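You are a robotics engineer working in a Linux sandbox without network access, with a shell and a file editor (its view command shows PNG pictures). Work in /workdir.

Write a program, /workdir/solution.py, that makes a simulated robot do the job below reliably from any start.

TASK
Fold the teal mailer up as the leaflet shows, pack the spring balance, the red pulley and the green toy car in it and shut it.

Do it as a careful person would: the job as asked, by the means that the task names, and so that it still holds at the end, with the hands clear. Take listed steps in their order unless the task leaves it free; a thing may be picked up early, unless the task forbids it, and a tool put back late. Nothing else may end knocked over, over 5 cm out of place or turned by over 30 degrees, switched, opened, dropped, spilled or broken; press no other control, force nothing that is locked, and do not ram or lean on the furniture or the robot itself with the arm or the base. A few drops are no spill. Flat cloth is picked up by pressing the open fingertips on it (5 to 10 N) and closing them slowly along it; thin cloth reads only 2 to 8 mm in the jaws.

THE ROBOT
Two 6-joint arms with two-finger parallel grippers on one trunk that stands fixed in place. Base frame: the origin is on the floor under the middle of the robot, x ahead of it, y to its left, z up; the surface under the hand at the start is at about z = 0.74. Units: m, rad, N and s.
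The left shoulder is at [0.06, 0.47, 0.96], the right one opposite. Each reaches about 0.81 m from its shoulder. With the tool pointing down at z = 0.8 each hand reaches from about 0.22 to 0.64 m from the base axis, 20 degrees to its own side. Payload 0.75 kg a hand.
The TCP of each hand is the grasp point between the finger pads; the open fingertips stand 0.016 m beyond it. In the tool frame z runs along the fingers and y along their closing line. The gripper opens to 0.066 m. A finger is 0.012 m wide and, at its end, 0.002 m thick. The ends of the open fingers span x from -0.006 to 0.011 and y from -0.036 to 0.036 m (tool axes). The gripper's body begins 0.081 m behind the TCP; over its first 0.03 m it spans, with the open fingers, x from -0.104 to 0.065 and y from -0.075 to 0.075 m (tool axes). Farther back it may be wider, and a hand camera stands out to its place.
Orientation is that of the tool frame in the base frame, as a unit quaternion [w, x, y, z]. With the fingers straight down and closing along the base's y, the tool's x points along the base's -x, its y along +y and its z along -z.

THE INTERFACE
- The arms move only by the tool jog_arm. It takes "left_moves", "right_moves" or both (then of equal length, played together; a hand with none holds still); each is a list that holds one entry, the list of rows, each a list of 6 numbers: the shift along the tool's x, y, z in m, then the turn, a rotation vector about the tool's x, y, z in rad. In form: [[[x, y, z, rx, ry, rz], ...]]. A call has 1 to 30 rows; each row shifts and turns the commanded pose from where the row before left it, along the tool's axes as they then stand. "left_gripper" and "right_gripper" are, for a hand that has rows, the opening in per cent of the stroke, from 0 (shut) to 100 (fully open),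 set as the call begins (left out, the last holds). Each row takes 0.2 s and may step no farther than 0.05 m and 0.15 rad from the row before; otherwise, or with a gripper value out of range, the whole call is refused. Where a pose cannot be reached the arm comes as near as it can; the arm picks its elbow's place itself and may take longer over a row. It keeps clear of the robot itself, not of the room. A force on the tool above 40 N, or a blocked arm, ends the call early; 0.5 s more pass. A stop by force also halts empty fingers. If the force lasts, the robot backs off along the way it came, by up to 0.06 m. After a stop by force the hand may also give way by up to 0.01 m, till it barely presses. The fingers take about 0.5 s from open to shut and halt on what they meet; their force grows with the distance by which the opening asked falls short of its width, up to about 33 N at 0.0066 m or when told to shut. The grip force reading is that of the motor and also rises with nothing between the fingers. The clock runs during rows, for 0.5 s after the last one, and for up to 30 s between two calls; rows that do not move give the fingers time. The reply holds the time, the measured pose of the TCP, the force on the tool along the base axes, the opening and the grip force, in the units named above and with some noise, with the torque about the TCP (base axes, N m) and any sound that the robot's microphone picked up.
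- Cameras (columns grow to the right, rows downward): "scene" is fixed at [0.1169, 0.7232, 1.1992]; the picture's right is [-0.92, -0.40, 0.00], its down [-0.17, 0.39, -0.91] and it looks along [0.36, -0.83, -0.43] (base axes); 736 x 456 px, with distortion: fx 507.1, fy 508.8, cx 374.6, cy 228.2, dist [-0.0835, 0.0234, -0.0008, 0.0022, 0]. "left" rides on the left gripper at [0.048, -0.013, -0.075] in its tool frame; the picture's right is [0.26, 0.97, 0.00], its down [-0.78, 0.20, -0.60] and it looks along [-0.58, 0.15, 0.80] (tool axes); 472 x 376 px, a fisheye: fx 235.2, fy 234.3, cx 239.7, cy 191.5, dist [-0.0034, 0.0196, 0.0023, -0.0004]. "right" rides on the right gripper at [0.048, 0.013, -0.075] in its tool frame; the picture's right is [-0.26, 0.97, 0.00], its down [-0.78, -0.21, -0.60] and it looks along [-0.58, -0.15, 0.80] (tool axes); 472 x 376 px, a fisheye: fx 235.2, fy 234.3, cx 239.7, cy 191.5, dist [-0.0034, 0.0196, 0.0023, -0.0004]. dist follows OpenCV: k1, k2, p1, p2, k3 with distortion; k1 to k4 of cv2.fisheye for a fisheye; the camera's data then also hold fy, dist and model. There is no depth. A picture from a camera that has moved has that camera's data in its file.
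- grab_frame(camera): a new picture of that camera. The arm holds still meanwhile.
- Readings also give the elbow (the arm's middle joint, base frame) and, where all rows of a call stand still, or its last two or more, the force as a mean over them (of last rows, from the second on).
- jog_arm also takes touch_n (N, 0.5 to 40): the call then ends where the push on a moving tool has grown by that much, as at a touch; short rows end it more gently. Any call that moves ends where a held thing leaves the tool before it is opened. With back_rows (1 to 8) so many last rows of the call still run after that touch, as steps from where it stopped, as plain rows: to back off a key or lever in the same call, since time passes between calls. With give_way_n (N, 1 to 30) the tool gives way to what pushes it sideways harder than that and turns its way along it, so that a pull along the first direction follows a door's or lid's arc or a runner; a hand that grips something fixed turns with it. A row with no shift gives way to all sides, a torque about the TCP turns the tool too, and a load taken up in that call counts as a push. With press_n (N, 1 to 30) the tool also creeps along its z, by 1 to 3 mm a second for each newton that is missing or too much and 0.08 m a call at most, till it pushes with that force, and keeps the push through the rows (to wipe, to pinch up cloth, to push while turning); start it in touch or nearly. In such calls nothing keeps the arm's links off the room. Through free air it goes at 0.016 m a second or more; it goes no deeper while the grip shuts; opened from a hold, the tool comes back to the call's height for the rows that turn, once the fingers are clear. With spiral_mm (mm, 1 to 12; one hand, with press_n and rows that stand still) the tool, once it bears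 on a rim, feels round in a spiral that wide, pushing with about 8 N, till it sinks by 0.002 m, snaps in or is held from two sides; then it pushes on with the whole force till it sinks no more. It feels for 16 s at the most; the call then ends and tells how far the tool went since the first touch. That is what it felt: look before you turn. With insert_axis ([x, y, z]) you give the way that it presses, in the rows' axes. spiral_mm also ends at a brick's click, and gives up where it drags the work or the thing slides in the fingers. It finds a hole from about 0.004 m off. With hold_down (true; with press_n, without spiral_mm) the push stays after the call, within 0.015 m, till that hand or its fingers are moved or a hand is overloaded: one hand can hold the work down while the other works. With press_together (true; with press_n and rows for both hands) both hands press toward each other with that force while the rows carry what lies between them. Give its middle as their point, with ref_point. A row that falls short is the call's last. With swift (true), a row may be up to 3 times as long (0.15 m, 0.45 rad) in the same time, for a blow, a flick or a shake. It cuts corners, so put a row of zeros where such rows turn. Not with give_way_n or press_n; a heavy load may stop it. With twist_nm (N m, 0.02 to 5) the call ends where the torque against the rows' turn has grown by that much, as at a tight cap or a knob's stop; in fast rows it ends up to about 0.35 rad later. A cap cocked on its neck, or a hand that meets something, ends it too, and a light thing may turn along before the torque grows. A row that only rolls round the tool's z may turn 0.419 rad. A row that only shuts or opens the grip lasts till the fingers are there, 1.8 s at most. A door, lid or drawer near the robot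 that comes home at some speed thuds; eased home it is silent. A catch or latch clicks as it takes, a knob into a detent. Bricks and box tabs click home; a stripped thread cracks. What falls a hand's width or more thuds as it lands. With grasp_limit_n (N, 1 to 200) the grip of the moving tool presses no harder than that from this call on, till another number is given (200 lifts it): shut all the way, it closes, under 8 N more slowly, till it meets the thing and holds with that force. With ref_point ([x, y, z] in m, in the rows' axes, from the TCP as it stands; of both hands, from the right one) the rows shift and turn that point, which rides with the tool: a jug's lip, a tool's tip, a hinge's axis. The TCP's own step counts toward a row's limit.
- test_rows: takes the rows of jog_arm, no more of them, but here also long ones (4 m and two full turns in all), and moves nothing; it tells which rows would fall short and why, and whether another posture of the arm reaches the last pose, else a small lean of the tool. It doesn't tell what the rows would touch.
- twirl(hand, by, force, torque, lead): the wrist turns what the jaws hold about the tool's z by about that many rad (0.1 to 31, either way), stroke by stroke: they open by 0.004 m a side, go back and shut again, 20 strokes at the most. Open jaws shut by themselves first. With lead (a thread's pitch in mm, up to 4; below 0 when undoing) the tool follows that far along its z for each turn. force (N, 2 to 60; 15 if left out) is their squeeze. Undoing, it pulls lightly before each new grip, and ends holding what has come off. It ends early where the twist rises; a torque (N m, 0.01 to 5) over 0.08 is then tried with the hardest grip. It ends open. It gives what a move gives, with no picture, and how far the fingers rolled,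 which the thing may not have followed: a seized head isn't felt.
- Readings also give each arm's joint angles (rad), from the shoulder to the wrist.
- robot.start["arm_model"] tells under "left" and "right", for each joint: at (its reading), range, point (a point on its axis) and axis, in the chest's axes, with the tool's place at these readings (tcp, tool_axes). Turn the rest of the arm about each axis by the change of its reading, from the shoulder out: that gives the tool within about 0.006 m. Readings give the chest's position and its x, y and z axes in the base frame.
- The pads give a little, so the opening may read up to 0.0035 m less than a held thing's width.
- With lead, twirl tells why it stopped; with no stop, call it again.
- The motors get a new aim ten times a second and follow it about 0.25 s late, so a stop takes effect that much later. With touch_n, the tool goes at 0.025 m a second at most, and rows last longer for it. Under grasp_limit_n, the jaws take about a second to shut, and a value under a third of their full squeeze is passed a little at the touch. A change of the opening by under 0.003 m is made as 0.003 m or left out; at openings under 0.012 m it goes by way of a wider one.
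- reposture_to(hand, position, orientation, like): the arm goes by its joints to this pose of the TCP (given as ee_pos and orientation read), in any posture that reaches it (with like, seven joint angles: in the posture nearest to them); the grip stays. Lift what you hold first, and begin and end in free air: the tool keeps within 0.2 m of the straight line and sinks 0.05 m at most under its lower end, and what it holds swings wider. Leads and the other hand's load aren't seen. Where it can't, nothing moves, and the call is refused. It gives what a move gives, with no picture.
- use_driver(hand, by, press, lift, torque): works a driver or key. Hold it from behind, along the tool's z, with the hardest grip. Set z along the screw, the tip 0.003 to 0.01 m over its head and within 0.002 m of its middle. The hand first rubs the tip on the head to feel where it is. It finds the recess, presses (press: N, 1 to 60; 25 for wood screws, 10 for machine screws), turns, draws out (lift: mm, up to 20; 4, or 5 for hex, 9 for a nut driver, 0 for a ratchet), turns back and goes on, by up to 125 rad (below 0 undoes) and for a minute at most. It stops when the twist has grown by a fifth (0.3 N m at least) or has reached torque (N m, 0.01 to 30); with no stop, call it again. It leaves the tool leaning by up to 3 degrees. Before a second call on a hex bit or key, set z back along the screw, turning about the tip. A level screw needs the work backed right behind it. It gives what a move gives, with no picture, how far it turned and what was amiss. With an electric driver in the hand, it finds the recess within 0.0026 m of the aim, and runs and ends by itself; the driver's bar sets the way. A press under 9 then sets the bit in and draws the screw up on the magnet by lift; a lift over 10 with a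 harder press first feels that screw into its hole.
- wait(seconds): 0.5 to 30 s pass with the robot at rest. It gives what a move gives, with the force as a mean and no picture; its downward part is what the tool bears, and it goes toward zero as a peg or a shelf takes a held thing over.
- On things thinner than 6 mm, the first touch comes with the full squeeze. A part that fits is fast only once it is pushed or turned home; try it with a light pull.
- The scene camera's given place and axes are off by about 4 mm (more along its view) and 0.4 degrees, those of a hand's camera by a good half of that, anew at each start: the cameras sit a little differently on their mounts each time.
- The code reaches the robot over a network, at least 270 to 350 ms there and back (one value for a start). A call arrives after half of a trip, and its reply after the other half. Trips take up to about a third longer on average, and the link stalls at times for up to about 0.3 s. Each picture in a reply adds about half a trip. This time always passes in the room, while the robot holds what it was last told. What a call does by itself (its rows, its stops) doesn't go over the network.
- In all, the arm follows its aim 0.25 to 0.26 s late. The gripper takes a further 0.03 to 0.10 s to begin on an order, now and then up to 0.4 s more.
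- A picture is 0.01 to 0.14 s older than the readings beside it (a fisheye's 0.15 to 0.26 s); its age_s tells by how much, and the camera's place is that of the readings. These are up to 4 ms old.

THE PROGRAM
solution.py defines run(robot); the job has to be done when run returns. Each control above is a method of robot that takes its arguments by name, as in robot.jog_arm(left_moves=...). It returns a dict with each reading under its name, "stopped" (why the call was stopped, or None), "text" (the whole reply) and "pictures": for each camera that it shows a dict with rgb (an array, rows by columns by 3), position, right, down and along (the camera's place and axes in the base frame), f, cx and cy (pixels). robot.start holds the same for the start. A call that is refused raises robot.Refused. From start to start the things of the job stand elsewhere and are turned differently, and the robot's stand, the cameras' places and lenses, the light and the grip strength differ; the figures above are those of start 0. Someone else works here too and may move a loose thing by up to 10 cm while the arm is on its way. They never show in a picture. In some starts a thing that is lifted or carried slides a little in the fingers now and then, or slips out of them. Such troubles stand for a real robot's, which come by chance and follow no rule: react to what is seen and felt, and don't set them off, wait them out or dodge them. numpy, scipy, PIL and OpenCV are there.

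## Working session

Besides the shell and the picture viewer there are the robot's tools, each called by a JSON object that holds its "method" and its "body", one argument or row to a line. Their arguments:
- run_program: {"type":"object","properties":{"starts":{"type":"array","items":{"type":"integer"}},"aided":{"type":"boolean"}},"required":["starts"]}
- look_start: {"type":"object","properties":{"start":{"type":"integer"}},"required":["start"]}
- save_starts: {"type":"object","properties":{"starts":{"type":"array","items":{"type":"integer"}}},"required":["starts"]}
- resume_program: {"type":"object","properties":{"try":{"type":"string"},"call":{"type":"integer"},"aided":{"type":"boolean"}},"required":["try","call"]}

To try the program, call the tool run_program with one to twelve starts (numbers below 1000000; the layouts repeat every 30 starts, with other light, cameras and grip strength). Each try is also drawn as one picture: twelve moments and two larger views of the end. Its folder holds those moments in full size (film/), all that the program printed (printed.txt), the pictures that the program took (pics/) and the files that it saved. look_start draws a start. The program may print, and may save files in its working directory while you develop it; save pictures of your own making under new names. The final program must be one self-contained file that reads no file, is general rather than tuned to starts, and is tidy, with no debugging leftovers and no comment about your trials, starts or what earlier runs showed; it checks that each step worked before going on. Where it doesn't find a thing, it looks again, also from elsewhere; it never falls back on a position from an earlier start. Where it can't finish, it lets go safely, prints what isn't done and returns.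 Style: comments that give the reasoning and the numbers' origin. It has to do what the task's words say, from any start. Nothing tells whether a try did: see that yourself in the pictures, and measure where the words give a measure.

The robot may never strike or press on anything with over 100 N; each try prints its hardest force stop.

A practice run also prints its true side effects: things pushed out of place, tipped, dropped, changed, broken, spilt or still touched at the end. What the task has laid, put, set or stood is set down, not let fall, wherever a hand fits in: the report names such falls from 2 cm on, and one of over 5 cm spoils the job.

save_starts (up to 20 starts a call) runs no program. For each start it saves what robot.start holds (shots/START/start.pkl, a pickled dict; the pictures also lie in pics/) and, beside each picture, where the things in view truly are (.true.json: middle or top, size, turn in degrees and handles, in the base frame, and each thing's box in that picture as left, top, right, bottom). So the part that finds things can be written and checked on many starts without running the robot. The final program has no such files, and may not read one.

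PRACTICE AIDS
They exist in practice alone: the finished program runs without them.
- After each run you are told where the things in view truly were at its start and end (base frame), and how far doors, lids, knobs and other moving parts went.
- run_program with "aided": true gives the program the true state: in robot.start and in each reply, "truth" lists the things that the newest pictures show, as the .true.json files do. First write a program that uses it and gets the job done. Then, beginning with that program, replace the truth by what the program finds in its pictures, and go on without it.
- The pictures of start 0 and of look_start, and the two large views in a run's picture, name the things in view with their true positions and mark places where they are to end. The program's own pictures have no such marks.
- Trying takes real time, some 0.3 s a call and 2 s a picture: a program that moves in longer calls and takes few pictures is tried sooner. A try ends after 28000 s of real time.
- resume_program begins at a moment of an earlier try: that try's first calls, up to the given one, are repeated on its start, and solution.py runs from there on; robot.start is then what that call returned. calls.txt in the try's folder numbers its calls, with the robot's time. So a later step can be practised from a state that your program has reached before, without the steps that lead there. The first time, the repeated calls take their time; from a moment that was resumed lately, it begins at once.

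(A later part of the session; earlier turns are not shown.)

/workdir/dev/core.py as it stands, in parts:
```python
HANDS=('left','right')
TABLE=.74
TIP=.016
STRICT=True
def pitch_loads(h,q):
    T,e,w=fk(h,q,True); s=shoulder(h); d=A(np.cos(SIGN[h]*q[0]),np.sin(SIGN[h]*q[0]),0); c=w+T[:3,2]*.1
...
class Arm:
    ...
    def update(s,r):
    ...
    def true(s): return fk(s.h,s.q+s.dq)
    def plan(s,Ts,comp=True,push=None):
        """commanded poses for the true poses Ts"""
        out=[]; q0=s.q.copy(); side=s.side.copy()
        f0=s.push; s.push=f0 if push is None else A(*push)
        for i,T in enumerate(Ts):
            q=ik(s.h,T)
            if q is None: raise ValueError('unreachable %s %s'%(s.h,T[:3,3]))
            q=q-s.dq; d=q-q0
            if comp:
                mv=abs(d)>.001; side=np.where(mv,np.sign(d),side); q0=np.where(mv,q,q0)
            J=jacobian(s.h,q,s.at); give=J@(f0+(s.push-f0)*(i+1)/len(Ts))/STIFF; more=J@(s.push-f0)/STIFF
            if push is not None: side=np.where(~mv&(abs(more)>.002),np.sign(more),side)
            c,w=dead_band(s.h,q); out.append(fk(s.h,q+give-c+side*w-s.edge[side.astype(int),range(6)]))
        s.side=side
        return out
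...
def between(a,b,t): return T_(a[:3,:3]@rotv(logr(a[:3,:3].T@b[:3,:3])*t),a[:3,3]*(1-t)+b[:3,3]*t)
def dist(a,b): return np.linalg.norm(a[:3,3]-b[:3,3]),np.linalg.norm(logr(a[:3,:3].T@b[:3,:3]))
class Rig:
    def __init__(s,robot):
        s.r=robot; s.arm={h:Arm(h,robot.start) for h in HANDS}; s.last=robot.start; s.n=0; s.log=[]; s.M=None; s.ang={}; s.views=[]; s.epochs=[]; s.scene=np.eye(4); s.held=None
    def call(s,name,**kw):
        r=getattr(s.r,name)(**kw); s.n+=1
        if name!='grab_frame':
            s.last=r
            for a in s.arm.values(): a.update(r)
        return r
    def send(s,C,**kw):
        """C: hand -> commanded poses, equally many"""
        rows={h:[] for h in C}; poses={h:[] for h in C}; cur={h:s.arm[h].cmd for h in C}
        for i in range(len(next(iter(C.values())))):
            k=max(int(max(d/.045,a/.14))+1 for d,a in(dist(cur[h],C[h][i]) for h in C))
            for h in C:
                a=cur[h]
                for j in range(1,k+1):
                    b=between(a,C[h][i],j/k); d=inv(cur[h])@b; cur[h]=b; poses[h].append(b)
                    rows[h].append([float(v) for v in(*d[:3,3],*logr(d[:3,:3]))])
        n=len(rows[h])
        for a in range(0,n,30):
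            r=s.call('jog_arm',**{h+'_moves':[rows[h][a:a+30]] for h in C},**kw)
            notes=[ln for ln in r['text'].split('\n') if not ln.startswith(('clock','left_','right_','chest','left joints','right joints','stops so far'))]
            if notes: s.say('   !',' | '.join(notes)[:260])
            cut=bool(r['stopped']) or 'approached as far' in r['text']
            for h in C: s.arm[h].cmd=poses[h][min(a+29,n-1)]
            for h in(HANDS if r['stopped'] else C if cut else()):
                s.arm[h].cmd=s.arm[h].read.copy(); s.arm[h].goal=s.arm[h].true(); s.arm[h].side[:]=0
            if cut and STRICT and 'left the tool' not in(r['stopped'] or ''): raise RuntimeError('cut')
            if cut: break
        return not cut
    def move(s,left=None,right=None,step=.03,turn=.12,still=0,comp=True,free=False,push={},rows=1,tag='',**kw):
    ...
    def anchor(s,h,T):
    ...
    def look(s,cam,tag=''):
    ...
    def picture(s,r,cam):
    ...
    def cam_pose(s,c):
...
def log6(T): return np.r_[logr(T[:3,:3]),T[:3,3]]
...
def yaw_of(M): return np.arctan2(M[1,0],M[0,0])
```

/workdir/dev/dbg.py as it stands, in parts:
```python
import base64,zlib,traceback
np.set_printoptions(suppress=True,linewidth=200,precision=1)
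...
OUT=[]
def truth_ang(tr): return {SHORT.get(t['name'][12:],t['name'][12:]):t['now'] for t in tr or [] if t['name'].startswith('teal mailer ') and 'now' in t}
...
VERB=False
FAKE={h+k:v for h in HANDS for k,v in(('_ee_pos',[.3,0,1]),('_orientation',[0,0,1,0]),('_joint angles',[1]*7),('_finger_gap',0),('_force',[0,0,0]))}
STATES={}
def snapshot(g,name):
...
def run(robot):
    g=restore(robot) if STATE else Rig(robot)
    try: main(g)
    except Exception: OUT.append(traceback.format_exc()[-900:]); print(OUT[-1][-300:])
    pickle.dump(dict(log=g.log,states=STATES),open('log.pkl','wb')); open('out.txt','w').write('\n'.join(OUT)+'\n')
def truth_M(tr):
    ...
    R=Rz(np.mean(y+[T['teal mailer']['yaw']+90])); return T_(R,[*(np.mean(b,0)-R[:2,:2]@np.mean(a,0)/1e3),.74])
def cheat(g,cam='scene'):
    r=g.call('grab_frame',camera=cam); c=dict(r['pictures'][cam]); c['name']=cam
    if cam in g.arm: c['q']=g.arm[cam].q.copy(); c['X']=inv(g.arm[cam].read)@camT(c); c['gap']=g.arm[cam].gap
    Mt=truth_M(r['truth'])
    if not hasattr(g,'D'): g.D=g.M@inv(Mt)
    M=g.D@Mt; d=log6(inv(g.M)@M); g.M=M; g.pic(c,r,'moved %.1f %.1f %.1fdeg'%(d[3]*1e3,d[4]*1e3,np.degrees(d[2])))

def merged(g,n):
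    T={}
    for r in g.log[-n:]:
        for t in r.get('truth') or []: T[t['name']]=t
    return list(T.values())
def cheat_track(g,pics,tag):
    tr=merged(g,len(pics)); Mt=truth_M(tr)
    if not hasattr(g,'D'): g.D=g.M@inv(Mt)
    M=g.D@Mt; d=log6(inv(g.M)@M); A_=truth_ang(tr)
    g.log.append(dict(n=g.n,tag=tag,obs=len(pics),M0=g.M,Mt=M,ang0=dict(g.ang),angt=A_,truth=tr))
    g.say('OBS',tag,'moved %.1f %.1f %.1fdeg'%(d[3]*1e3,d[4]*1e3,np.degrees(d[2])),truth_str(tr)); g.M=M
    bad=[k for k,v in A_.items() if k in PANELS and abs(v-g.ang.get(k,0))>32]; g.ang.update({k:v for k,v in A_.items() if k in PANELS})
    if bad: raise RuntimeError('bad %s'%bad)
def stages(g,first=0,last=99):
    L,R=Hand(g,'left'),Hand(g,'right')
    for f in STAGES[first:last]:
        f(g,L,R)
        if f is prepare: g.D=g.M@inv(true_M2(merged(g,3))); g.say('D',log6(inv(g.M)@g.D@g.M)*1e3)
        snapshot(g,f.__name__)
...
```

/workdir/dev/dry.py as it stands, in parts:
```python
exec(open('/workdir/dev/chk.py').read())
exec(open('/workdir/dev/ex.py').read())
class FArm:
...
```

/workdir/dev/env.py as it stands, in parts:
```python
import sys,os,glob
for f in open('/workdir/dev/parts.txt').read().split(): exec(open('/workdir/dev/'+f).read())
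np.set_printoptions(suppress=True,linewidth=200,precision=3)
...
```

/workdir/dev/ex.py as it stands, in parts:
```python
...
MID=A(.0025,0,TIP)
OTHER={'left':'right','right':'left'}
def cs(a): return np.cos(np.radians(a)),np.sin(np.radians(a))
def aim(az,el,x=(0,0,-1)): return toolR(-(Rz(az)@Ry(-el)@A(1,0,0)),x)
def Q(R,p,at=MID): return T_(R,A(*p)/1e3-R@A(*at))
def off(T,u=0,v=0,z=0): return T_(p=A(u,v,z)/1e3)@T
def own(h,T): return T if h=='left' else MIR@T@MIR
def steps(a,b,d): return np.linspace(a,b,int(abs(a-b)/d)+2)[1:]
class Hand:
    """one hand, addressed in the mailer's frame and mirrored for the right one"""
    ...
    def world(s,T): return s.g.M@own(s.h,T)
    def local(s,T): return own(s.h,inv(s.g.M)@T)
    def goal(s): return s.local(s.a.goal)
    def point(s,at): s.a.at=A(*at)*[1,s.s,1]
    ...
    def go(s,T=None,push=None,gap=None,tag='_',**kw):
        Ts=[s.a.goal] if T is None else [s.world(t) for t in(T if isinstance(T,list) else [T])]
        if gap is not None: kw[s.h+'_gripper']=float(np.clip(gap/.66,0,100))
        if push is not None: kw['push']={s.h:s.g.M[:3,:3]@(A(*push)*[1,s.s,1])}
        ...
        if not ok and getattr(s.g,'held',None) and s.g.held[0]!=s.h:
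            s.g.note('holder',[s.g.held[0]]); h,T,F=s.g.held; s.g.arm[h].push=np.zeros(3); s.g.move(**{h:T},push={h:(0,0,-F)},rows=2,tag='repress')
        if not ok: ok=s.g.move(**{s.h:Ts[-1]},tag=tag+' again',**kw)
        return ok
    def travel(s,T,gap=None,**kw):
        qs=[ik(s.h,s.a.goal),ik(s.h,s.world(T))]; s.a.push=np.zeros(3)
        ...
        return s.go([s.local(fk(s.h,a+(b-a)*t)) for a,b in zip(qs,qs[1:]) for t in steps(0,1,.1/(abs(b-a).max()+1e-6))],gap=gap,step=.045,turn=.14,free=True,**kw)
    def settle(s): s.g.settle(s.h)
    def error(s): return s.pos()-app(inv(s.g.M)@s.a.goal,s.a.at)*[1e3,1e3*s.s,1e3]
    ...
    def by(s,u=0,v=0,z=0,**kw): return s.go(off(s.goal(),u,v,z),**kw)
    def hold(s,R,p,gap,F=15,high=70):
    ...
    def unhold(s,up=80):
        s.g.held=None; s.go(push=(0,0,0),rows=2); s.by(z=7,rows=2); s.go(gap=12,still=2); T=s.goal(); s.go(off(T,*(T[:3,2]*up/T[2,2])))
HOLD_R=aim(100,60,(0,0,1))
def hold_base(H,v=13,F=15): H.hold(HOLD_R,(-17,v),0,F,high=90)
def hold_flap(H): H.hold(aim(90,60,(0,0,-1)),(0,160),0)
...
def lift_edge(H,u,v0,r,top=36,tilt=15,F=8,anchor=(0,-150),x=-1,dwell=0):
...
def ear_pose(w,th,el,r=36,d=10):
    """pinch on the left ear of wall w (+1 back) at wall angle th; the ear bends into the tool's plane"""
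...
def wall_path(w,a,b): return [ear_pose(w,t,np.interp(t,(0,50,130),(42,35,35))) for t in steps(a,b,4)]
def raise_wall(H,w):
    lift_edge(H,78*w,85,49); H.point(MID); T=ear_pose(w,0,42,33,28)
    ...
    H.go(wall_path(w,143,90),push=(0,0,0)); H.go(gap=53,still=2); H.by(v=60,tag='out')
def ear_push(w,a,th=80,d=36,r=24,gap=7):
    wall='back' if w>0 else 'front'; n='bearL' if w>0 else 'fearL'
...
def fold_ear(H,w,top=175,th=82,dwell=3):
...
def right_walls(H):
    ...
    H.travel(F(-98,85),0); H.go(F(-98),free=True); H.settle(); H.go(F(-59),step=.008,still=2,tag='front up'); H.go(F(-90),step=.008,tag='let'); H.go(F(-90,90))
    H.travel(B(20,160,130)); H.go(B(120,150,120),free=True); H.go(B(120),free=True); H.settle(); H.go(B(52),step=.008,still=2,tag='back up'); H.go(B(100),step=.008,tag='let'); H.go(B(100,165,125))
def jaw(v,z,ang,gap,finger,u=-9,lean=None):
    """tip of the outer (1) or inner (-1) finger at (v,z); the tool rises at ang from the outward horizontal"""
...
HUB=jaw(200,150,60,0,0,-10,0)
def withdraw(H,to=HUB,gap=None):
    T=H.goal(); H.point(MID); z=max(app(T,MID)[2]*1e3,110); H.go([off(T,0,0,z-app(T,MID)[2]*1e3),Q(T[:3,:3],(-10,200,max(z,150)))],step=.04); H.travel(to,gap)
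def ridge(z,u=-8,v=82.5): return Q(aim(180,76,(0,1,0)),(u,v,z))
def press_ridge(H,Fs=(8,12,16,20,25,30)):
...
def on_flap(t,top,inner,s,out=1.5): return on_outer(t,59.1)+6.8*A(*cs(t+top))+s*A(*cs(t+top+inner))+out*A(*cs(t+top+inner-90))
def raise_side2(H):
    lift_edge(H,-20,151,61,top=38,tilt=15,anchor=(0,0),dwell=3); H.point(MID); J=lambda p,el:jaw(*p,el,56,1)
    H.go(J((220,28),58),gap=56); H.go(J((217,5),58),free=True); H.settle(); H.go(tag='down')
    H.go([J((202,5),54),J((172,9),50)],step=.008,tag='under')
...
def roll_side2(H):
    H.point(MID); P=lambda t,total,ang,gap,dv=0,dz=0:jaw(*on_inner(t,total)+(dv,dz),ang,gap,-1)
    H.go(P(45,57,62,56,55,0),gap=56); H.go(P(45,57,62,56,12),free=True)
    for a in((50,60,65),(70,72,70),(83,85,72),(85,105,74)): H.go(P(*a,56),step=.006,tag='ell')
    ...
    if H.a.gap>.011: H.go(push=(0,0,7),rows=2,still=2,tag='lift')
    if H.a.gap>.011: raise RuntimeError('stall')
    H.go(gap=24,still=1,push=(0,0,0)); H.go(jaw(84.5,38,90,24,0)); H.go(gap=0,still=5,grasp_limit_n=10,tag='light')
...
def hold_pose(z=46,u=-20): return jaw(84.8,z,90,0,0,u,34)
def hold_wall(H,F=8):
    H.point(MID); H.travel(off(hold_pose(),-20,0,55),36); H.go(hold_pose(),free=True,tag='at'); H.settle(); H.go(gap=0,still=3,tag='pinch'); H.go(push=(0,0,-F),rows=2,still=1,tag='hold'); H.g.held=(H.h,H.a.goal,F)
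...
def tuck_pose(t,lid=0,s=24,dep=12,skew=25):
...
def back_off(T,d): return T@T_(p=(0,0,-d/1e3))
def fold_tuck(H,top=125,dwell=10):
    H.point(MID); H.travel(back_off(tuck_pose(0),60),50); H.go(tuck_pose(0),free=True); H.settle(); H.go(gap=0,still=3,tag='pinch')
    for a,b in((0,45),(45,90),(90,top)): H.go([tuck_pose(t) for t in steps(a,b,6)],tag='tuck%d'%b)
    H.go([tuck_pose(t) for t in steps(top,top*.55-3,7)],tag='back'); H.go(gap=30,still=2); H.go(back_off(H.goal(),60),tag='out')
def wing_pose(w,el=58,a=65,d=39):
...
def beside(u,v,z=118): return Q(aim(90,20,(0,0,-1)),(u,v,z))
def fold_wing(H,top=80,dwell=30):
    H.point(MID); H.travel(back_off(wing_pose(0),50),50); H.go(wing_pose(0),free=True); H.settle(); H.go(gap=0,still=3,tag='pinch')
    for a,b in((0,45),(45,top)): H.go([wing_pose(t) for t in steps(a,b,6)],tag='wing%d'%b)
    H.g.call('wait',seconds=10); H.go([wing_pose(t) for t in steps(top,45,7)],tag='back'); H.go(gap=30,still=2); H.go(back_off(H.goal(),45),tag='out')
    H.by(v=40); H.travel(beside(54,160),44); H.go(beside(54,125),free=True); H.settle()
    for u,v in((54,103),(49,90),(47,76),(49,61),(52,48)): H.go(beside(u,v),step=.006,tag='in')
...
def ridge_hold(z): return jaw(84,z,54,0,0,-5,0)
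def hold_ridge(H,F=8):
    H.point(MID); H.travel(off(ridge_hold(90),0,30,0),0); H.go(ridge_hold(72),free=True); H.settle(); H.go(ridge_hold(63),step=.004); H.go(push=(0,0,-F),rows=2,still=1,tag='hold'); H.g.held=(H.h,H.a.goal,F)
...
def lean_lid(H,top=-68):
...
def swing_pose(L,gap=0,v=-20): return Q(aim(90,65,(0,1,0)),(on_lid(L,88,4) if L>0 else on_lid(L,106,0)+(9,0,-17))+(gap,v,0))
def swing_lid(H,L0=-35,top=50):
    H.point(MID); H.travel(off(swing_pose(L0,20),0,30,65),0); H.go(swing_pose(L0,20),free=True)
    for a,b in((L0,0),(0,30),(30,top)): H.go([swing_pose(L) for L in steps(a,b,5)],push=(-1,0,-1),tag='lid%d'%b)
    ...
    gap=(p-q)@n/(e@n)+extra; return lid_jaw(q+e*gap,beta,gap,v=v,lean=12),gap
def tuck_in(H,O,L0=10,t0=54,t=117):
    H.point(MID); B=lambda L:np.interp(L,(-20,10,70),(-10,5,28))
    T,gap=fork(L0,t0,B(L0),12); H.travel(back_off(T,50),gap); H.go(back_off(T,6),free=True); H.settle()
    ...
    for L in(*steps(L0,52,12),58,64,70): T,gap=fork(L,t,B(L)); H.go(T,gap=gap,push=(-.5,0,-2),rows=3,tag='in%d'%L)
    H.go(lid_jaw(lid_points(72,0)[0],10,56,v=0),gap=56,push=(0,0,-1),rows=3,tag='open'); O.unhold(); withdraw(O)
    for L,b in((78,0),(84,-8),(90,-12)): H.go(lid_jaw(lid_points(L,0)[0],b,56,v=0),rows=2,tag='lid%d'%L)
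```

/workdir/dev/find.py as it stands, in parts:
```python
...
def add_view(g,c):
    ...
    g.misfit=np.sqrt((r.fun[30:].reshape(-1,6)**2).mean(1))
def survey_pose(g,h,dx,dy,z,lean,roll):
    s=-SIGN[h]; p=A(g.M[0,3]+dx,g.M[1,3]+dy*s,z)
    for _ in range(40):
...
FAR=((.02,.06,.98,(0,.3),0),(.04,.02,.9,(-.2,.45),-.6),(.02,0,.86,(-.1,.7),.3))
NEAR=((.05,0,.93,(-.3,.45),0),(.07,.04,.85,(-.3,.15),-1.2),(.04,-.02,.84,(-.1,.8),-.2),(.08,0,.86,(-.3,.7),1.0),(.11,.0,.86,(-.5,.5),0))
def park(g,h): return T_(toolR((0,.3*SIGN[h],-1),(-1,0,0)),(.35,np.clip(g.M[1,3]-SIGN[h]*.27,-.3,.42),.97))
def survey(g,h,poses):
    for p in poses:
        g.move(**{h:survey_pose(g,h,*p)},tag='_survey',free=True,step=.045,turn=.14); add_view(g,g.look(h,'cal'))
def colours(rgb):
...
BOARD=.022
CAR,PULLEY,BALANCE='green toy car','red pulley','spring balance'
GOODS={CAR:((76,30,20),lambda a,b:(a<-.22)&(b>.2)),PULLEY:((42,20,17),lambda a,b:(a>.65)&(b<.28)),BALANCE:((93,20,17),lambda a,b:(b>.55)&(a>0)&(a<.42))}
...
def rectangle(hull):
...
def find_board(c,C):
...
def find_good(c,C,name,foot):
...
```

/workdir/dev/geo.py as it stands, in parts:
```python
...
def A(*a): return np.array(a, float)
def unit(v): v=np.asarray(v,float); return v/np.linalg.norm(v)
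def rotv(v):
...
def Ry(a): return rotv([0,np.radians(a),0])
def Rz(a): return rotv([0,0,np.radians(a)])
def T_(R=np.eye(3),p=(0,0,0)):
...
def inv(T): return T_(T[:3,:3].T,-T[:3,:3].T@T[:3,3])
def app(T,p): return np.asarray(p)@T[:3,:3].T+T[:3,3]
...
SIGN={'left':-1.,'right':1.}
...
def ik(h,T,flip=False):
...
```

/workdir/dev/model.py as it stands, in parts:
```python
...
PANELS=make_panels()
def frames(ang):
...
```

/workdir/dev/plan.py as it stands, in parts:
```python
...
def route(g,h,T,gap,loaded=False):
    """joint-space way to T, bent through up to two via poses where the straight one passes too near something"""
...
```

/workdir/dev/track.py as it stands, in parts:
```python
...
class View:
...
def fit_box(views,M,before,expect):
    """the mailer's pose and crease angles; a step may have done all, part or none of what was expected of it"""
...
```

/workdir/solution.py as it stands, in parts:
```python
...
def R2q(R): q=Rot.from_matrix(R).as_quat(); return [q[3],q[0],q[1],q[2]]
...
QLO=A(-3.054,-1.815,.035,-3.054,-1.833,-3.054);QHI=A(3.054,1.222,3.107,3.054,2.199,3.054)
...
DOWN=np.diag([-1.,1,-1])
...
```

```bash
cd /workdir; python3 - <<'E'
s=open('dev/core.py').read()
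s=s.replace("STRICT=True\n","class Setback(Exception): pass\nclass Stuck(Exception): pass\n")
s=s.replace("s.scene=np.eye(4); s.held=None","s.scene=np.eye(4); s.held=None; s.board=None; s.clicks=0; s.ang={n:0. for n in PANELS}")
s=s.replace("""        r=getattr(s.r,name)(**kw); s.n+=1
""","""        try: r=getattr(s.r,name)(**kw)
        except s.r.Refused as e: raise Setback('refused: %s'%e)
        finally: s.n+=1
        s.clicks+=sum(ln.count('click') for ln in r['text'].split('\\n') if ln.startswith('heard'))
""")
s=s.replace("raise ValueError('unreachable","raise Setback('unreachable")
s=s.replace("if cut and STRICT and 'left the tool' not in(r['stopped'] or ''): raise RuntimeError('cut')","if cut and 'left the tool' not in(r['stopped'] or ''): raise Setback(r['stopped'] or 'out of reach')")
open('dev/core.py','w').write(s)

s=open('dev/ex.py').read()
a=s.index("    def travel("); b=s.index("    def settle(s)")
s=s[:a]+"""    def travel(s,T,gap=None,loaded=False,**kw):
        s.a.push=np.zeros(3); way=route(s.g,s.h,s.world(T),s.a.gap if gap is None else gap/1e3,loaded)
        return s.go([s.local(W) for W in way],gap=gap,step=.045,turn=.14,free=True,**kw)
"""+s[b:]
s=s.replace("s.g.note('holder',[s.g.held[0]]); h,T,F=s.g.held;","s.g.note('holder',[s.g.held[0]]); h,T,F=s.g.held;")
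s=s.replace("HOLD_R=aim(100,60,(0,0,1))\ndef hold_base(H,v=13,F=15): H.hold(HOLD_R,(-17,v),0,F,high=90)",
"HOLD_R=aim(100,58,(0,0,1))\ndef hold_base(H,F=15): H.hold(HOLD_R,(-17,np.interp(H.g.M[1,3],(.09,.2),(15,58)) if H.h=='right' and H.g.ang['bearR']<20 else 15),0,F,high=90)")
a=s.index("def raise_wall("); b=s.index("def ear_push(")
s=s[:a]+"""def lift_ear(H,w,F=8): lift_edge(H,78*w,85,49,F=F)
def raise_wall(H,w):
    H.point(MID); th=H.g.ang['back' if w>0 else 'front']
    if th<12:
        th=0; T=ear_pose(w,0,42,33,28); H.travel(off(T,0,30,25),45); H.go(off(T,0,30,0),free=True); H.settle()
        H.go(T,step=.006,tag='scoop'); H.go(gap=10,still=2); H.go(ear_pose(w,0,42),step=.006,tag='deep')
    else: T=wall_path(w,th,th)[-1]; H.travel(back_off(T,70),45); H.go(T,step=.012,free=True); H.settle()
    H.go(gap=0,still=2,tag='pinch')
    if H.a.gap<.001: raise Setback('no ear')
    for a,b,F in((0,40,2.5),(40,90,2.5),(90,143,2)):
        if b>th: H.go(wall_path(w,max(a,th),b),push=(-F*w,0,0),tag='raise%d'%b)
    H.g.call('wait',seconds=30); H.go(tag='dwelt')
    H.go(wall_path(w,143,90),push=(0,0,0)); H.go(gap=53,still=2); H.by(v=60,tag='out')
"""+s[b:]
s=s.replace("""    H.travel(B(20,160,130)); H.go(B(120,150,120),free=True); H.go(B(120),free=True); H.settle(); H.go(B(52),step=.008,still=2,tag='back up'); H.go(B(100),step=.008,tag='let'); H.go(B(100,165,125))""",
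"""    H.travel(B(20,160,130)); H.go(B(120,150,120),free=True); H.go(B(120),free=True); H.settle(); H.go(B(52),step=.008,still=2,tag='back up'); H.go(B(100),step=.008,tag='let'); H.go(B(100,165,125))""")
a=s.index("def withdraw("); b=s.index("def ridge(")
s=s[:a]+s[b:]
s=s.replace("""def raise_side2(H):
    lift_edge(H,-20,151,61,top=38,tilt=15,anchor=(0,0),dwell=3); H.point(MID); J=lambda p,el:jaw(*p,el,56,1)
    H.go(J((220,28),58),gap=56);""","""def lift_flap(H,F=8): lift_edge(H,-20,151,61,top=38,tilt=15,F=F,anchor=(0,0),dwell=3)
def raise_side2(H):
    H.point(MID); J=lambda p,el:jaw(*p,el,56,1)
    H.travel(J((222,40),58),56);""")
s=s.replace("H.go(P(45,57,62,56,55,0),gap=56);","H.travel(P(45,57,62,56,55,0),56);")
s=s.replace("raise RuntimeError('stall')","raise Setback('stall')")
s=s.replace("""    H.point(MID); H.travel(back_off(tuck_pose(0),60),50); H.go(tuck_pose(0),free=True); H.settle(); H.go(gap=0,still=3,tag='pinch')
    for a,b in((0,45),(45,90),(90,top)): H.go([tuck_pose(t) for t in steps(a,b,6)],tag='tuck%d'%b)
""","""    t0=H.g.ang['tuck']; H.point(MID); H.travel(back_off(tuck_pose(t0),60),50); H.go(tuck_pose(t0),free=True); H.settle(); H.go(gap=0,still=3,tag='pinch')
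    if H.a.gap<.001: raise Setback('no tuck')
    H.go([tuck_pose(t) for t in steps(t0,top,6)],tag='tuck')
""")
s=s.replace("""def fold_wing(H,top=80,dwell=30):
    H.point(MID); H.travel(back_off(wing_pose(0),50),50); H.go(wing_pose(0),free=True); H.settle(); H.go(gap=0,still=3,tag='pinch')
    for a,b in((0,45),(45,top)): H.go([wing_pose(t) for t in steps(a,b,6)],tag='wing%d'%b)
""","""def fold_wing(H,top=80):
    w0=H.g.ang['wing'+H.n]; H.point(MID); H.travel(back_off(wing_pose(w0),50),50); H.go(wing_pose(w0),free=True); H.settle(); H.go(gap=0,still=3,tag='pinch')
    if H.a.gap<.001: raise Setback('no wing')
    H.go([wing_pose(t) for t in steps(w0,top,6)],tag='wing')
""")
s=s.replace("    H.by(v=40); H.travel(beside(54,160),44);","def crease_wing(H,dwell=30):\n    H.point(MID); H.travel(beside(54,160),44);")
s=s.replace("def tuck_in(H,O,L0=10,t0=54,t=117):\n    H.point(MID);","def tuck_in(H,t=117):\n    L0,t0=H.g.ang['lid'],H.g.ang['tuck']; H.point(MID);")
s=s.replace("O.unhold(); withdraw(O)","release(H.g); to_look(Hand(H.g,OTHER[H.h]))")
s=s.replace("def swing_lid(H,L0=-35,top=50):\n    H.point(MID);","def swing_lid(H,top=50):\n    L0=H.g.ang['lid']-7; H.point(MID);")
s+="""    for F in(3,6,10): H.go(push=(0,0,-F),rows=2,still=1)
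    H.g.call('wait',seconds=30); H.go(push=(0,0,0),rows=2,tag='pressed'); H.by(z=12,step=.003); H.by(z=60,step=.01)
"""
open('dev/ex.py','w').write(s)
E
cat > dev/job.py <<'E'
WORK=(.345,.07)
LOOK=Q(aim(90,68,(0,0,-1)),(15,140,230))
def look_at(h,p,d,el=80,az=190):
    """tool pose whose camera has p in the middle of its clear view from distance d"""
    R=aim(az,el,(0,0,-1))@Ry(15); return T_(R,A(*p)+Rz(az)@Ry(-el)@A(d,0,0)-R@A(.048,0,-.075))
def see_board(g,R):
    p=A(.44,-.26)
    for _ in range(3):
        R.travel(R.local(look_at('right',(*p,TABLE+BOARD),.32)),66); c=g.look('right','board'); o=find_board(c,g.cam_pose(c))
        if o is None: continue
        p,yaw,l,w=rectangle(o.astype(np.float32)); g.board=T_(rotv([0,0,yaw]),(*p,TABLE+BOARD))
        if abs(l-220)<12 and abs(w-160)<12: break
    g.say('board',g.board[:2,3]*1e3,round(l),round(w))
def clear_y(g,zones):
    y=WORK[1]
    for inset,u0,u1,v in zones:
        c=A((1,1,0),(1,-1,0),(-1,-1,0),(-1,1,0))*A(110-inset,80-inset,0)/1e3
        P=app(g.board,np.vstack([np.linspace(c[i-1],c[i],60) for i in range(4)])); u=(P[:,0]-WORK[0])*1e3; k=(u>u0)&(u<u1)
        if k.any(): y=max(y,P[k,1].max()+v/1e3)
    return y
FLAT_ZONES=((0,-65,20,253),(0,-65,100,233),(0,-120,220,150),(25,-65,30,275),(25,-95,150,262))
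RAISED_ZONES=((0,-70,70,122),(25,-70,70,145))
def offset(g,W):
    d=inv(W)@g.M; return np.linalg.norm(d[:2,3]),abs(np.degrees(yaw_of(d)))
def haul(g,hands,F):
    """add sideways push until the pressed fingertips have got where they were sent"""
    for _ in range(4):
        lag={h:(app(g.arm[h].goal,g.arm[h].at)-app(g.arm[h].true(),g.arm[h].at))*(1e3,1e3,0) for h in hands}
        if max(map(np.linalg.norm,lag.values()))<3: break
        g.move(**{h:g.arm[h].goal for h in hands},push={h:g.arm[h].push+np.clip(.3*lag[h],-2,2) for h in hands},rows=2,still=1,tag='haul')
def drag(H,W,F=5):
    g=H.g; d=W[:3,3]-g.M[:3,3]; H.go(push=(0,0,-F),rows=2)
    H.go(H.local(T_(p=d)@H.a.goal),push=(g.M[:3,:3].T@unit(d))*[1,H.s,1]*.33*F+(0,0,-F),step=.008,still=1,tag='drag'); haul(g,[H.h],F); g.M=T_(p=d)@g.M; release(g)
SPOTS=((0,180),(0,125),(35,60),(85,108),(165,60))
def turn_blank(g,W,spots=SPOTS,F=4):
    at=A(-.004,0,TIP); spot={}; R={h:own(h,T_(aim(90,65)))[:3,:3] for h in HANDS}
    for h in HANDS:
        g.arm[h].at=at; ps=[A(u,-SIGN[h]*v,3)/1e3 for u,v in spots]
        spot[h]=next((p for p in ps if min(app(M,p)[0] for M in(g.M,W))>.275),ps[-1])
    pose=lambda M,z=0:{h:Q(R[h],app(M,spot[h])*1e3+(0,0,z),at) for h in HANDS}
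    for h,T in pose(g.M,70).items(): H=Hand(g,h); H.travel(H.local(T),0)
    g.move(**pose(g.M,9),free=True,tag='_'); g.settle(*HANDS); g.move(**pose(g.M),step=.004,tag='_')
    g.move(**pose(g.M),push={h:(0,0,-F) for h in HANDS},rows=2,still=1,tag='press')
    way=[pose(between(g.M,W,t)) for t in steps(0,1,.2)]; d={h:app(W,spot[h])-app(g.M,spot[h]) for h in HANDS}
    g.move(**{h:[w[h] for w in way] for h in HANDS},push={h:d[h]/(np.linalg.norm(d[h])+.004)*.33*F+(0,0,-F) for h in HANDS},step=.008,still=2,tag='drag'); haul(g,HANDS,F); g.M=W
    g.move(**pose(W),push={h:(0,0,-F) for h in HANDS},tag='_'); g.move(**pose(W,8),push={h:(0,0,0) for h in HANDS},rows=3,tag='_'); g.move(**pose(W,60),free=True,tag='_')
def to_look(H):
    if dist(H.goal(),LOOK)[0]>.03: H.travel(LOOK,H.a.grip*.66); H.go(gap=66,still=1)
    elif dist(H.goal(),LOOK)[0]>.012 or H.a.grip<100: H.go(LOOK,gap=66,free=True)
def flat_views(g,hands):
    for H in hands: to_look(H)
    for cam in [H.h for H in hands]+['scene']: add_view(g,g.look(cam,'cal'))
def prepare(g,L,R):
    for cam in('left','scene','right'): add_view(g,g.picture(g.r.start,cam))
    for h in HANDS: g.anchor(h,park(g,h))
    for h in HANDS: survey(g,h,FAR,g.M); g.move(**{h:park(g,h)},free=True,step=.045,turn=.14,tag='_')
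    see_board(g,R); g.work=T_(p=(WORK[0],min(clear_y(g,FLAT_ZONES),.21),TABLE)); g.say('work',g.work[:2,3]*1e3,'misfit',g.misfit)
    g.move(right=park(g,'right'),free=True,step=.045,turn=.14,tag='_')
    for h in HANDS: survey(g,h,NEAR,g.work); g.move(**{h:park(g,h)},free=True,step=.045,turn=.14,tag='_')
    for _ in range(4):
        d,a=offset(g,g.work); g.say('off',round(d*1e3),round(a,1))
        if d<.008 and a<3.5: break
        try: turn_blank(g,g.work)
        except Setback as e: g.say('setback',e); recover(g)
        g.epochs.append(g.M); flat_views(g,[L,R])
    if len(g.epochs)==1: flat_views(g,(L,R))
    g.say('misfit',g.misfit,'dq',np.r_[L.a.dq,R.a.dq]*1e3)
def release(g):
    if g.held: H=Hand(g,g.held[0]); (let_wall if g.hold is hold_wall else Hand.unhold)(H)
def recover(g):
    """after a stop: open, draw back along the fingers, and let go of the box"""
    for h in HANDS:
        H=Hand(g,h); H.a.push=np.zeros(3); H.a.goal=H.a.true()
        if(g.held and g.held[0]==h) or dist(H.goal(),LOOK)[0]<.03: continue
        try: H.go(off(H.goal(),z=2),gap=min(H.a.gap*1e3+25,66) if H.a.grip<50 and H.a.gap>.001 else None,still=2); H.go(off(back_off(H.goal(),45),z=10),step=.012,tag='retreat')
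        except Setback as e: g.say('setback in retreat',e)
    release(g)
def observe(g,tag='',**expect):
    hands=[Hand(g,h) for h in HANDS if not(g.held and g.held[0]==h)]
    for H in hands: to_look(H)
    views=[View(c,g.cam_pose(c)) for c in(g.look(cam,'_') for cam in[H.h for H in hands]+['scene'])]
    M,ang,good,n=fit_box(views,g.M,g.ang,expect); log_obs(g,views,tag,expect,M,ang,good,n)
    g.M,g.ang=M,dict(ang,**g.fixed)
def take_hold(g,H,hold):
    if g.held and(g.held[0],g.hold)==(H.h,hold): return
    if g.held: release(g); observe(g,'released')
    g.hold=hold; hold(H); observe(g,'held')
def work(g,what,done,action,holder,last=False,tries=3,**expect):
    for attempt in range(tries):
        if done(g.ang): return
        try:
            take_hold(g,*holder); action(attempt)
            if last: release(g)
        except Setback as e: g.say('setback',what,e); recover(g)
        observe(g,what,**expect)
    if not done(g.ang): raise Stuck(what)
def height(ang,panel,u,v): return app(frames(ang)[panel],A(u,v,0)/1e3)[2]*1e3
def walls(g,L,R):
    g.fixed={}; holder=(R,hold_flap)
    for w,wall,ear in((1,'back','bearL'),(-1,'front','fearL')):
        def act(attempt):
            if attempt and g.ang[wall]<12: g.ang[ear]=0
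            work(g,'lift '+ear,lambda a:a[wall]>=12 or a[ear]>8,lambda i:lift_ear(L,w,8+i),holder,tries=5,**{ear:16}); take_hold(g,*holder); raise_wall(L,w)
        work(g,wall,lambda a:a[wall]>72,act,holder,last=w<0,**{wall:84,ear:-6})
def ears(g,L,R):
    for H,O,order in((L,R,(-1,1)),(R,L,(1,-1))):
        for w in order:
            ear=('bear' if w>0 else 'fear')+H.n
            work(g,ear,lambda a:a[ear]>76,lambda i:fold_ear(H,w,150,84,20),(O,hold_base),last=H is L and w>0,**{ear:87,'back' if w>0 else 'front':77})
    work(g,'upright',lambda a:min(a['front'],a['back'])>80,lambda i:right_walls(R),(L,hold_base),front=84,back=82)
def side(g,H,O):
    o,t,n=(p+H.n for p in('outer','top','inner')); holder=(O,hold_base)
    def lift_and_raise(attempt):
        if attempt and g.ang[o]<8: g.ang.update({o:0,t:0,n:0})
        work(g,'lift '+n,lambda a:height(a,n,0,212*H.s)>8,lambda i:lift_flap(H,8+i),holder,tries=5,**{n:13}); take_hold(g,*holder); raise_side2(H)
    work(g,'raise '+o,lambda a:a[o]>28 and a[t]+a[n]>38,lift_and_raise,holder,**{o:42,t:44,n:13})
    W=T_(p=(WORK[0],clear_y(g,RAISED_ZONES),TABLE))
    if H.h=='right': work(g,'drag',lambda a:offset(g,W)[0]<.025,lambda i:drag(O,W),holder)
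    snapshot(g,'raised'+H.n); clicks=g.clicks
    def roll(attempt): roll_side2(H); press_ridge(H,(10,16,22))
    work(g,'roll '+o,lambda a:a[o]>82,roll,holder,last=True,**{o:90,t:90,n:90,'fear'+H.n:90,'bear'+H.n:90,'front':88,'back':88})
    g.fixed.update({p+H.n:90 for p in('outer','top','inner','fear','bear')}); g.ang.update(g.fixed); g.say('clicks',g.clicks-clicks)
    work(g,'tabs '+o,lambda a:g.clicks>clicks,lambda i:press_ridge(H,(16,22,28)),holder,last=True,tries=2)
def sideR(g,L,R): side(g,R,L)
def sideL(g,L,R): side(g,L,R)
def flaps(g,L,R):
    work(g,'tuck',lambda a:a['tuck']>42,lambda i:fold_tuck(L,110),(R,hold_wall),tuck=54)
    for H,O in((L,R),(R,L)):
        wing='wing'+H.n
        work(g,wing,lambda a:a[wing]>32,lambda i:fold_wing(H),(O,hold_wall),**{wing:44})
        work(g,'crease '+wing,lambda a:a[wing]>83,lambda i:crease_wing(H),(O,hold_wall),last=True,**{wing:92})
    snapshot(g,'wings')
    work(g,'lean',lambda a:a['lid']<-18,lambda i:lean_lid(L),(R,hold_ridge),last=True,lid=-28,tuck=42)
PLACES={CAR:(0,4,22,-26,20),PULLEY:(-17,18,26,42,20),BALANCE:(0,12,-11,0,0)}
def pack(g,H,name,P):
    """P: item frame, origin at its foot"""
    along,lean,u,v,tilt=PLACES[name]; width=GOODS[name][0][1]; best=None
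    for turn in(180,) if name==PULLEY else(0,180):
      for flip in(0,180):
        G=Q(Ry(lean)@np.diag([1.,-1,-1])@Rz(flip),(-along,0,6)); D=g.M@T_(Ry(-tilt)@Rz(-90),A(u,v,5+width/2*cs(tilt)[1])/1e3); Ts=P@T_(Rz(turn))@G,D@G
        qs=[ik(H.h,T) for T in Ts]
        if any(q is None for q in qs): continue
        m=max(abs(q[5]) for q in qs)
        if best is None or m<best[0]: best=(m,*Ts)
    _,a,b=best; a,b=H.local(a),H.local(b); H.point(MID)
    H.travel(off(a,z=70),width+26); H.go(off(a,z=25),free=True); H.settle(); g.look(H.h,'hover'); H.go(a,step=.008,free=True,tag='at'); H.go(gap=0,still=4,tag='grip')
    H.by(z=25,step=.01); H.by(z=40,tag='lifted'); g.look(H.h,'lifted'); up=lambda d:off(b,-d*cs(tilt)[1],0,d*cs(tilt)[0]); top=up(80); gate=off(top,-12,200-app(top,MID)[1]*1e3,0)
    H.travel(gate,loaded=True); H.go([off(top,-12),top],free=True,tag='over'); g.look(H.h,'over'); H.go(up(25),step=.012,free=True); H.settle(); H.go(b,step=.006,still=1,tag='down')
    H.go(gap=width+8,still=3,tag='open'); H.go(top,step=.012); g.look(H.h,'in'); H.go([off(top,-12),gate],free=True)
def goods(g,L,R):
    for name in GOODS:
        L.travel(off(LOOK,0,120,0)); p=g.board[:3,3]
        for d in(.28,.2):
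            R.travel(R.local(look_at('right',p,d)),66); c=g.look('right','goods'); miss,P=find_good(c,g.cam_pose(c),name,TABLE+BOARD); p=P[:3,3]
        pack(g,R,name,P); observe(g,name)
def shut(g,L,R):
    work(g,'swing',lambda a:a['lid']>0,lambda i:swing_lid(L),(R,hold_ridge),lid=13,tuck=50)
    work(g,'shut',lambda a:a['lid']>85,lambda i:tuck_in(L),(R,hold_ridge),tries=1,lid=90,tuck=90)
STAGES=[prepare,walls,ears,sideR,sideL,flaps,goods,shut]
E
python3 - <<'E'
s=open('/workdir/dev/ex.py').read()
s=s.replace("def hold_wall(H,F=8)","def hold_wall(H,F=5)").replace("def hold_ridge(H,F=8)","def hold_ridge(H,F=10)")
open('/workdir/dev/ex.py','w').write(s)
s=open('/workdir/dev/find.py').read()
s=s.replace("def survey_pose(g,h,dx,dy,z,lean,roll):\n    s=-SIGN[h]; p=A(g.M[0,3]+dx,g.M[1,3]+dy*s,z)","def survey_pose(M,h,dx,dy,z,lean,roll):\n    s=-SIGN[h]; p=A(M[0,3]+dx,M[1,3]+dy*s,z)")
s=s.replace("def survey(g,h,poses):","def survey(g,h,poses,M):").replace("survey_pose(g,h,*p)","survey_pose(M,h,*p)")
open('/workdir/dev/find.py','w').write(s)
s=open('/workdir/dev/dbg.py').read()
a=s.index("def cheat(g"); b=s.index("def merged(")
s=s[:a]+s[b:]
a=s.index("def cheat_track("); b=s.index("def stages(")
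s=s[:a]+'''def log_obs(g,views,tag,expect,M,ang,good,n):
    tr=merged(g,len(views)); d=log6(inv(g.M)@M); out='OBS %s %d/%d moved %.0f %.0f %.1f'%(tag,good,n,d[3]*1e3,d[4]*1e3,np.degrees(d[2])); Mt=None; A_=truth_ang(tr)
    if any(t['name']=='teal mailer' for t in tr):
        Mt=g.D@truth_M(tr); e=log6(inv(Mt)@M)
        if np.hypot(*e[3:5])>.002 or abs(e[2])>.015: out+=' ERR %.1f %.1f %.1f'%(e[3]*1e3,e[4]*1e3,np.degrees(e[2]))
    g.log.append(dict(n=g.n,tag=tag,obs=len(views),M0=g.M,Mt=Mt,ang0=dict(g.ang),expect=expect,angt=A_,truth=tr))
    g.say(out,*['%s:%.0f/%.0f'%(k,ang[k],A_.get(k,-99)) for k in ang if k in expect or(k in A_ and abs(dict(ang,**g.fixed)[k]-A_[k])>5)])
'''+s[b:]
s=s.replace("if f is prepare: g.D=","if f is prepare and merged(g,3): g.D=")
s=s.replace("OUT.append(traceback.format_exc()[-900:]); print(OUT[-1][-300:])","OUT.append('Error '+' < '.join(f.name+':%d'%f.lineno for f in traceback.extract_tb(sys.exc_info()[2])[::-1][:5])+' '+traceback.format_exc().strip().split('\\n')[-1]); print(OUT[-1][-200:])").replace("import base64,","import sys,base64,")
open('/workdir/dev/dbg.py','w').write(s)
E
echo "geo.py model.py core.py track.py find.py ex.py plan.py job.py" > dev/parts.txt
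cat > dev/e2.py <<'E'
VERB=True
def main(g): stages(g,0,99)
E
python3 dev/mk.py e2.py; grep -n "^def \|^class " solution.py | awk '{print $2}' | cut -d'(' -f1 | sort | uniq -d
```

```text
(no output)
```

```bash
cd /workdir
cat > dev/fake.py <<'E'
import sys,glob
src=''.join(open('/workdir/dev/'+f).read() for f in open('/workdir/dev/parts.txt').read().split()+['dbg.py']); exec(src)
class Fake:
    class Refused(Exception): pass
    def __init__(s): s.T={h:T_(DOWN,(.35,-SIGN[h]*.3,1.)) for h in HANDS}; s.gap={h:.066 for h in HANDS}; s.t=0; s.start=s.reply()
    def reply(s):
        r=dict(clock=s.t,stopped=None,text='heard: click')
        for h in HANDS: r.update({h+'_ee_pos':s.T[h][:3,3],h+'_orientation':R2q(s.T[h][:3,:3]),h+'_joint angles':[1]*7,h+'_finger_gap':s.gap[h],h+'_force':[0,0,0]})
        return r
    def jog_arm(s,**kw):
        for h in HANDS:
            for row in kw.get(h+'_moves',[[]])[0]:
                s.T[h]=s.T[h]@T_(rotv(row[3:]),row[:3]); q=ik(h,s.T[h]); s.t+=.2
                if q is None or (q<QLO).any() or (q>QHI).any(): OUT.append('LIMIT %s %s'%(h,q))
            if h+'_gripper' in kw: s.gap[h]=max(kw[h+'_gripper']*.00066,GAP[0])
        s.t+=.9; return s.reply()
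    def wait(s,seconds): s.t+=seconds; return s.reply()
GAP=[.002]
def observe(g,tag='',**expect):
    for h in HANDS:
        if not(g.held and g.held[0]==h): to_look(Hand(g,h))
    g.ang.update(expect); g.say('OBS',tag,round(g.r.t))
Rig.look=lambda s,*a:None
Rig.cam_pose=lambda s,c:None
y=float(sys.argv[1]); g=Rig(Fake()); g.M=T_(Rz(float(sys.argv[2])),(.345,y,.74)); g.board=T_(Rz(37),(.4,y-.36,.762))
def find_good(c,C,name,foot): return 0,g.board@T_(Rz(90),(dict(zip(GOODS,(.07,-.07,0)))[name],0,0))
t=time.time()
try: stages(g,1,99)
except Exception: traceback.print_exc()
last=''
for o in OUT:
    if 'OBS' in o: last=o
    elif any(k in o for k in('tight','LIMIT','setback')): print(last,'|',o)
print(g.n,g.r.t,time.time()-t)
E
python3 dev/fake.py .075 0 2>&1 | tail -40
```

```text
557 1407.8000000000973 7.98485255241394
```

```bash
cd /workdir; for a in ".12 3" ".21 -4" ".16 0" ".06 -7" ".09 6"; do echo == $a; python3 dev/fake.py $a 2>&1 | tail -12 | cut -c1-200; done
```

```text
== .12 3
572 1439.1000000001022 10.56928038597107
== .21 -4
212 OBS drag 608 | 212 tight route left 17 19
364 OBS wingL 920 | 364 tight route left 16 19
572 1453.3000000001045 11.585799217224121
== .16 0
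571 1439.800000000103 10.45805311203003
== .06 -7
556 1401.300000000096 8.0223388671875
== .09 6
554 1403.9000000000967 8.847412347793579
```

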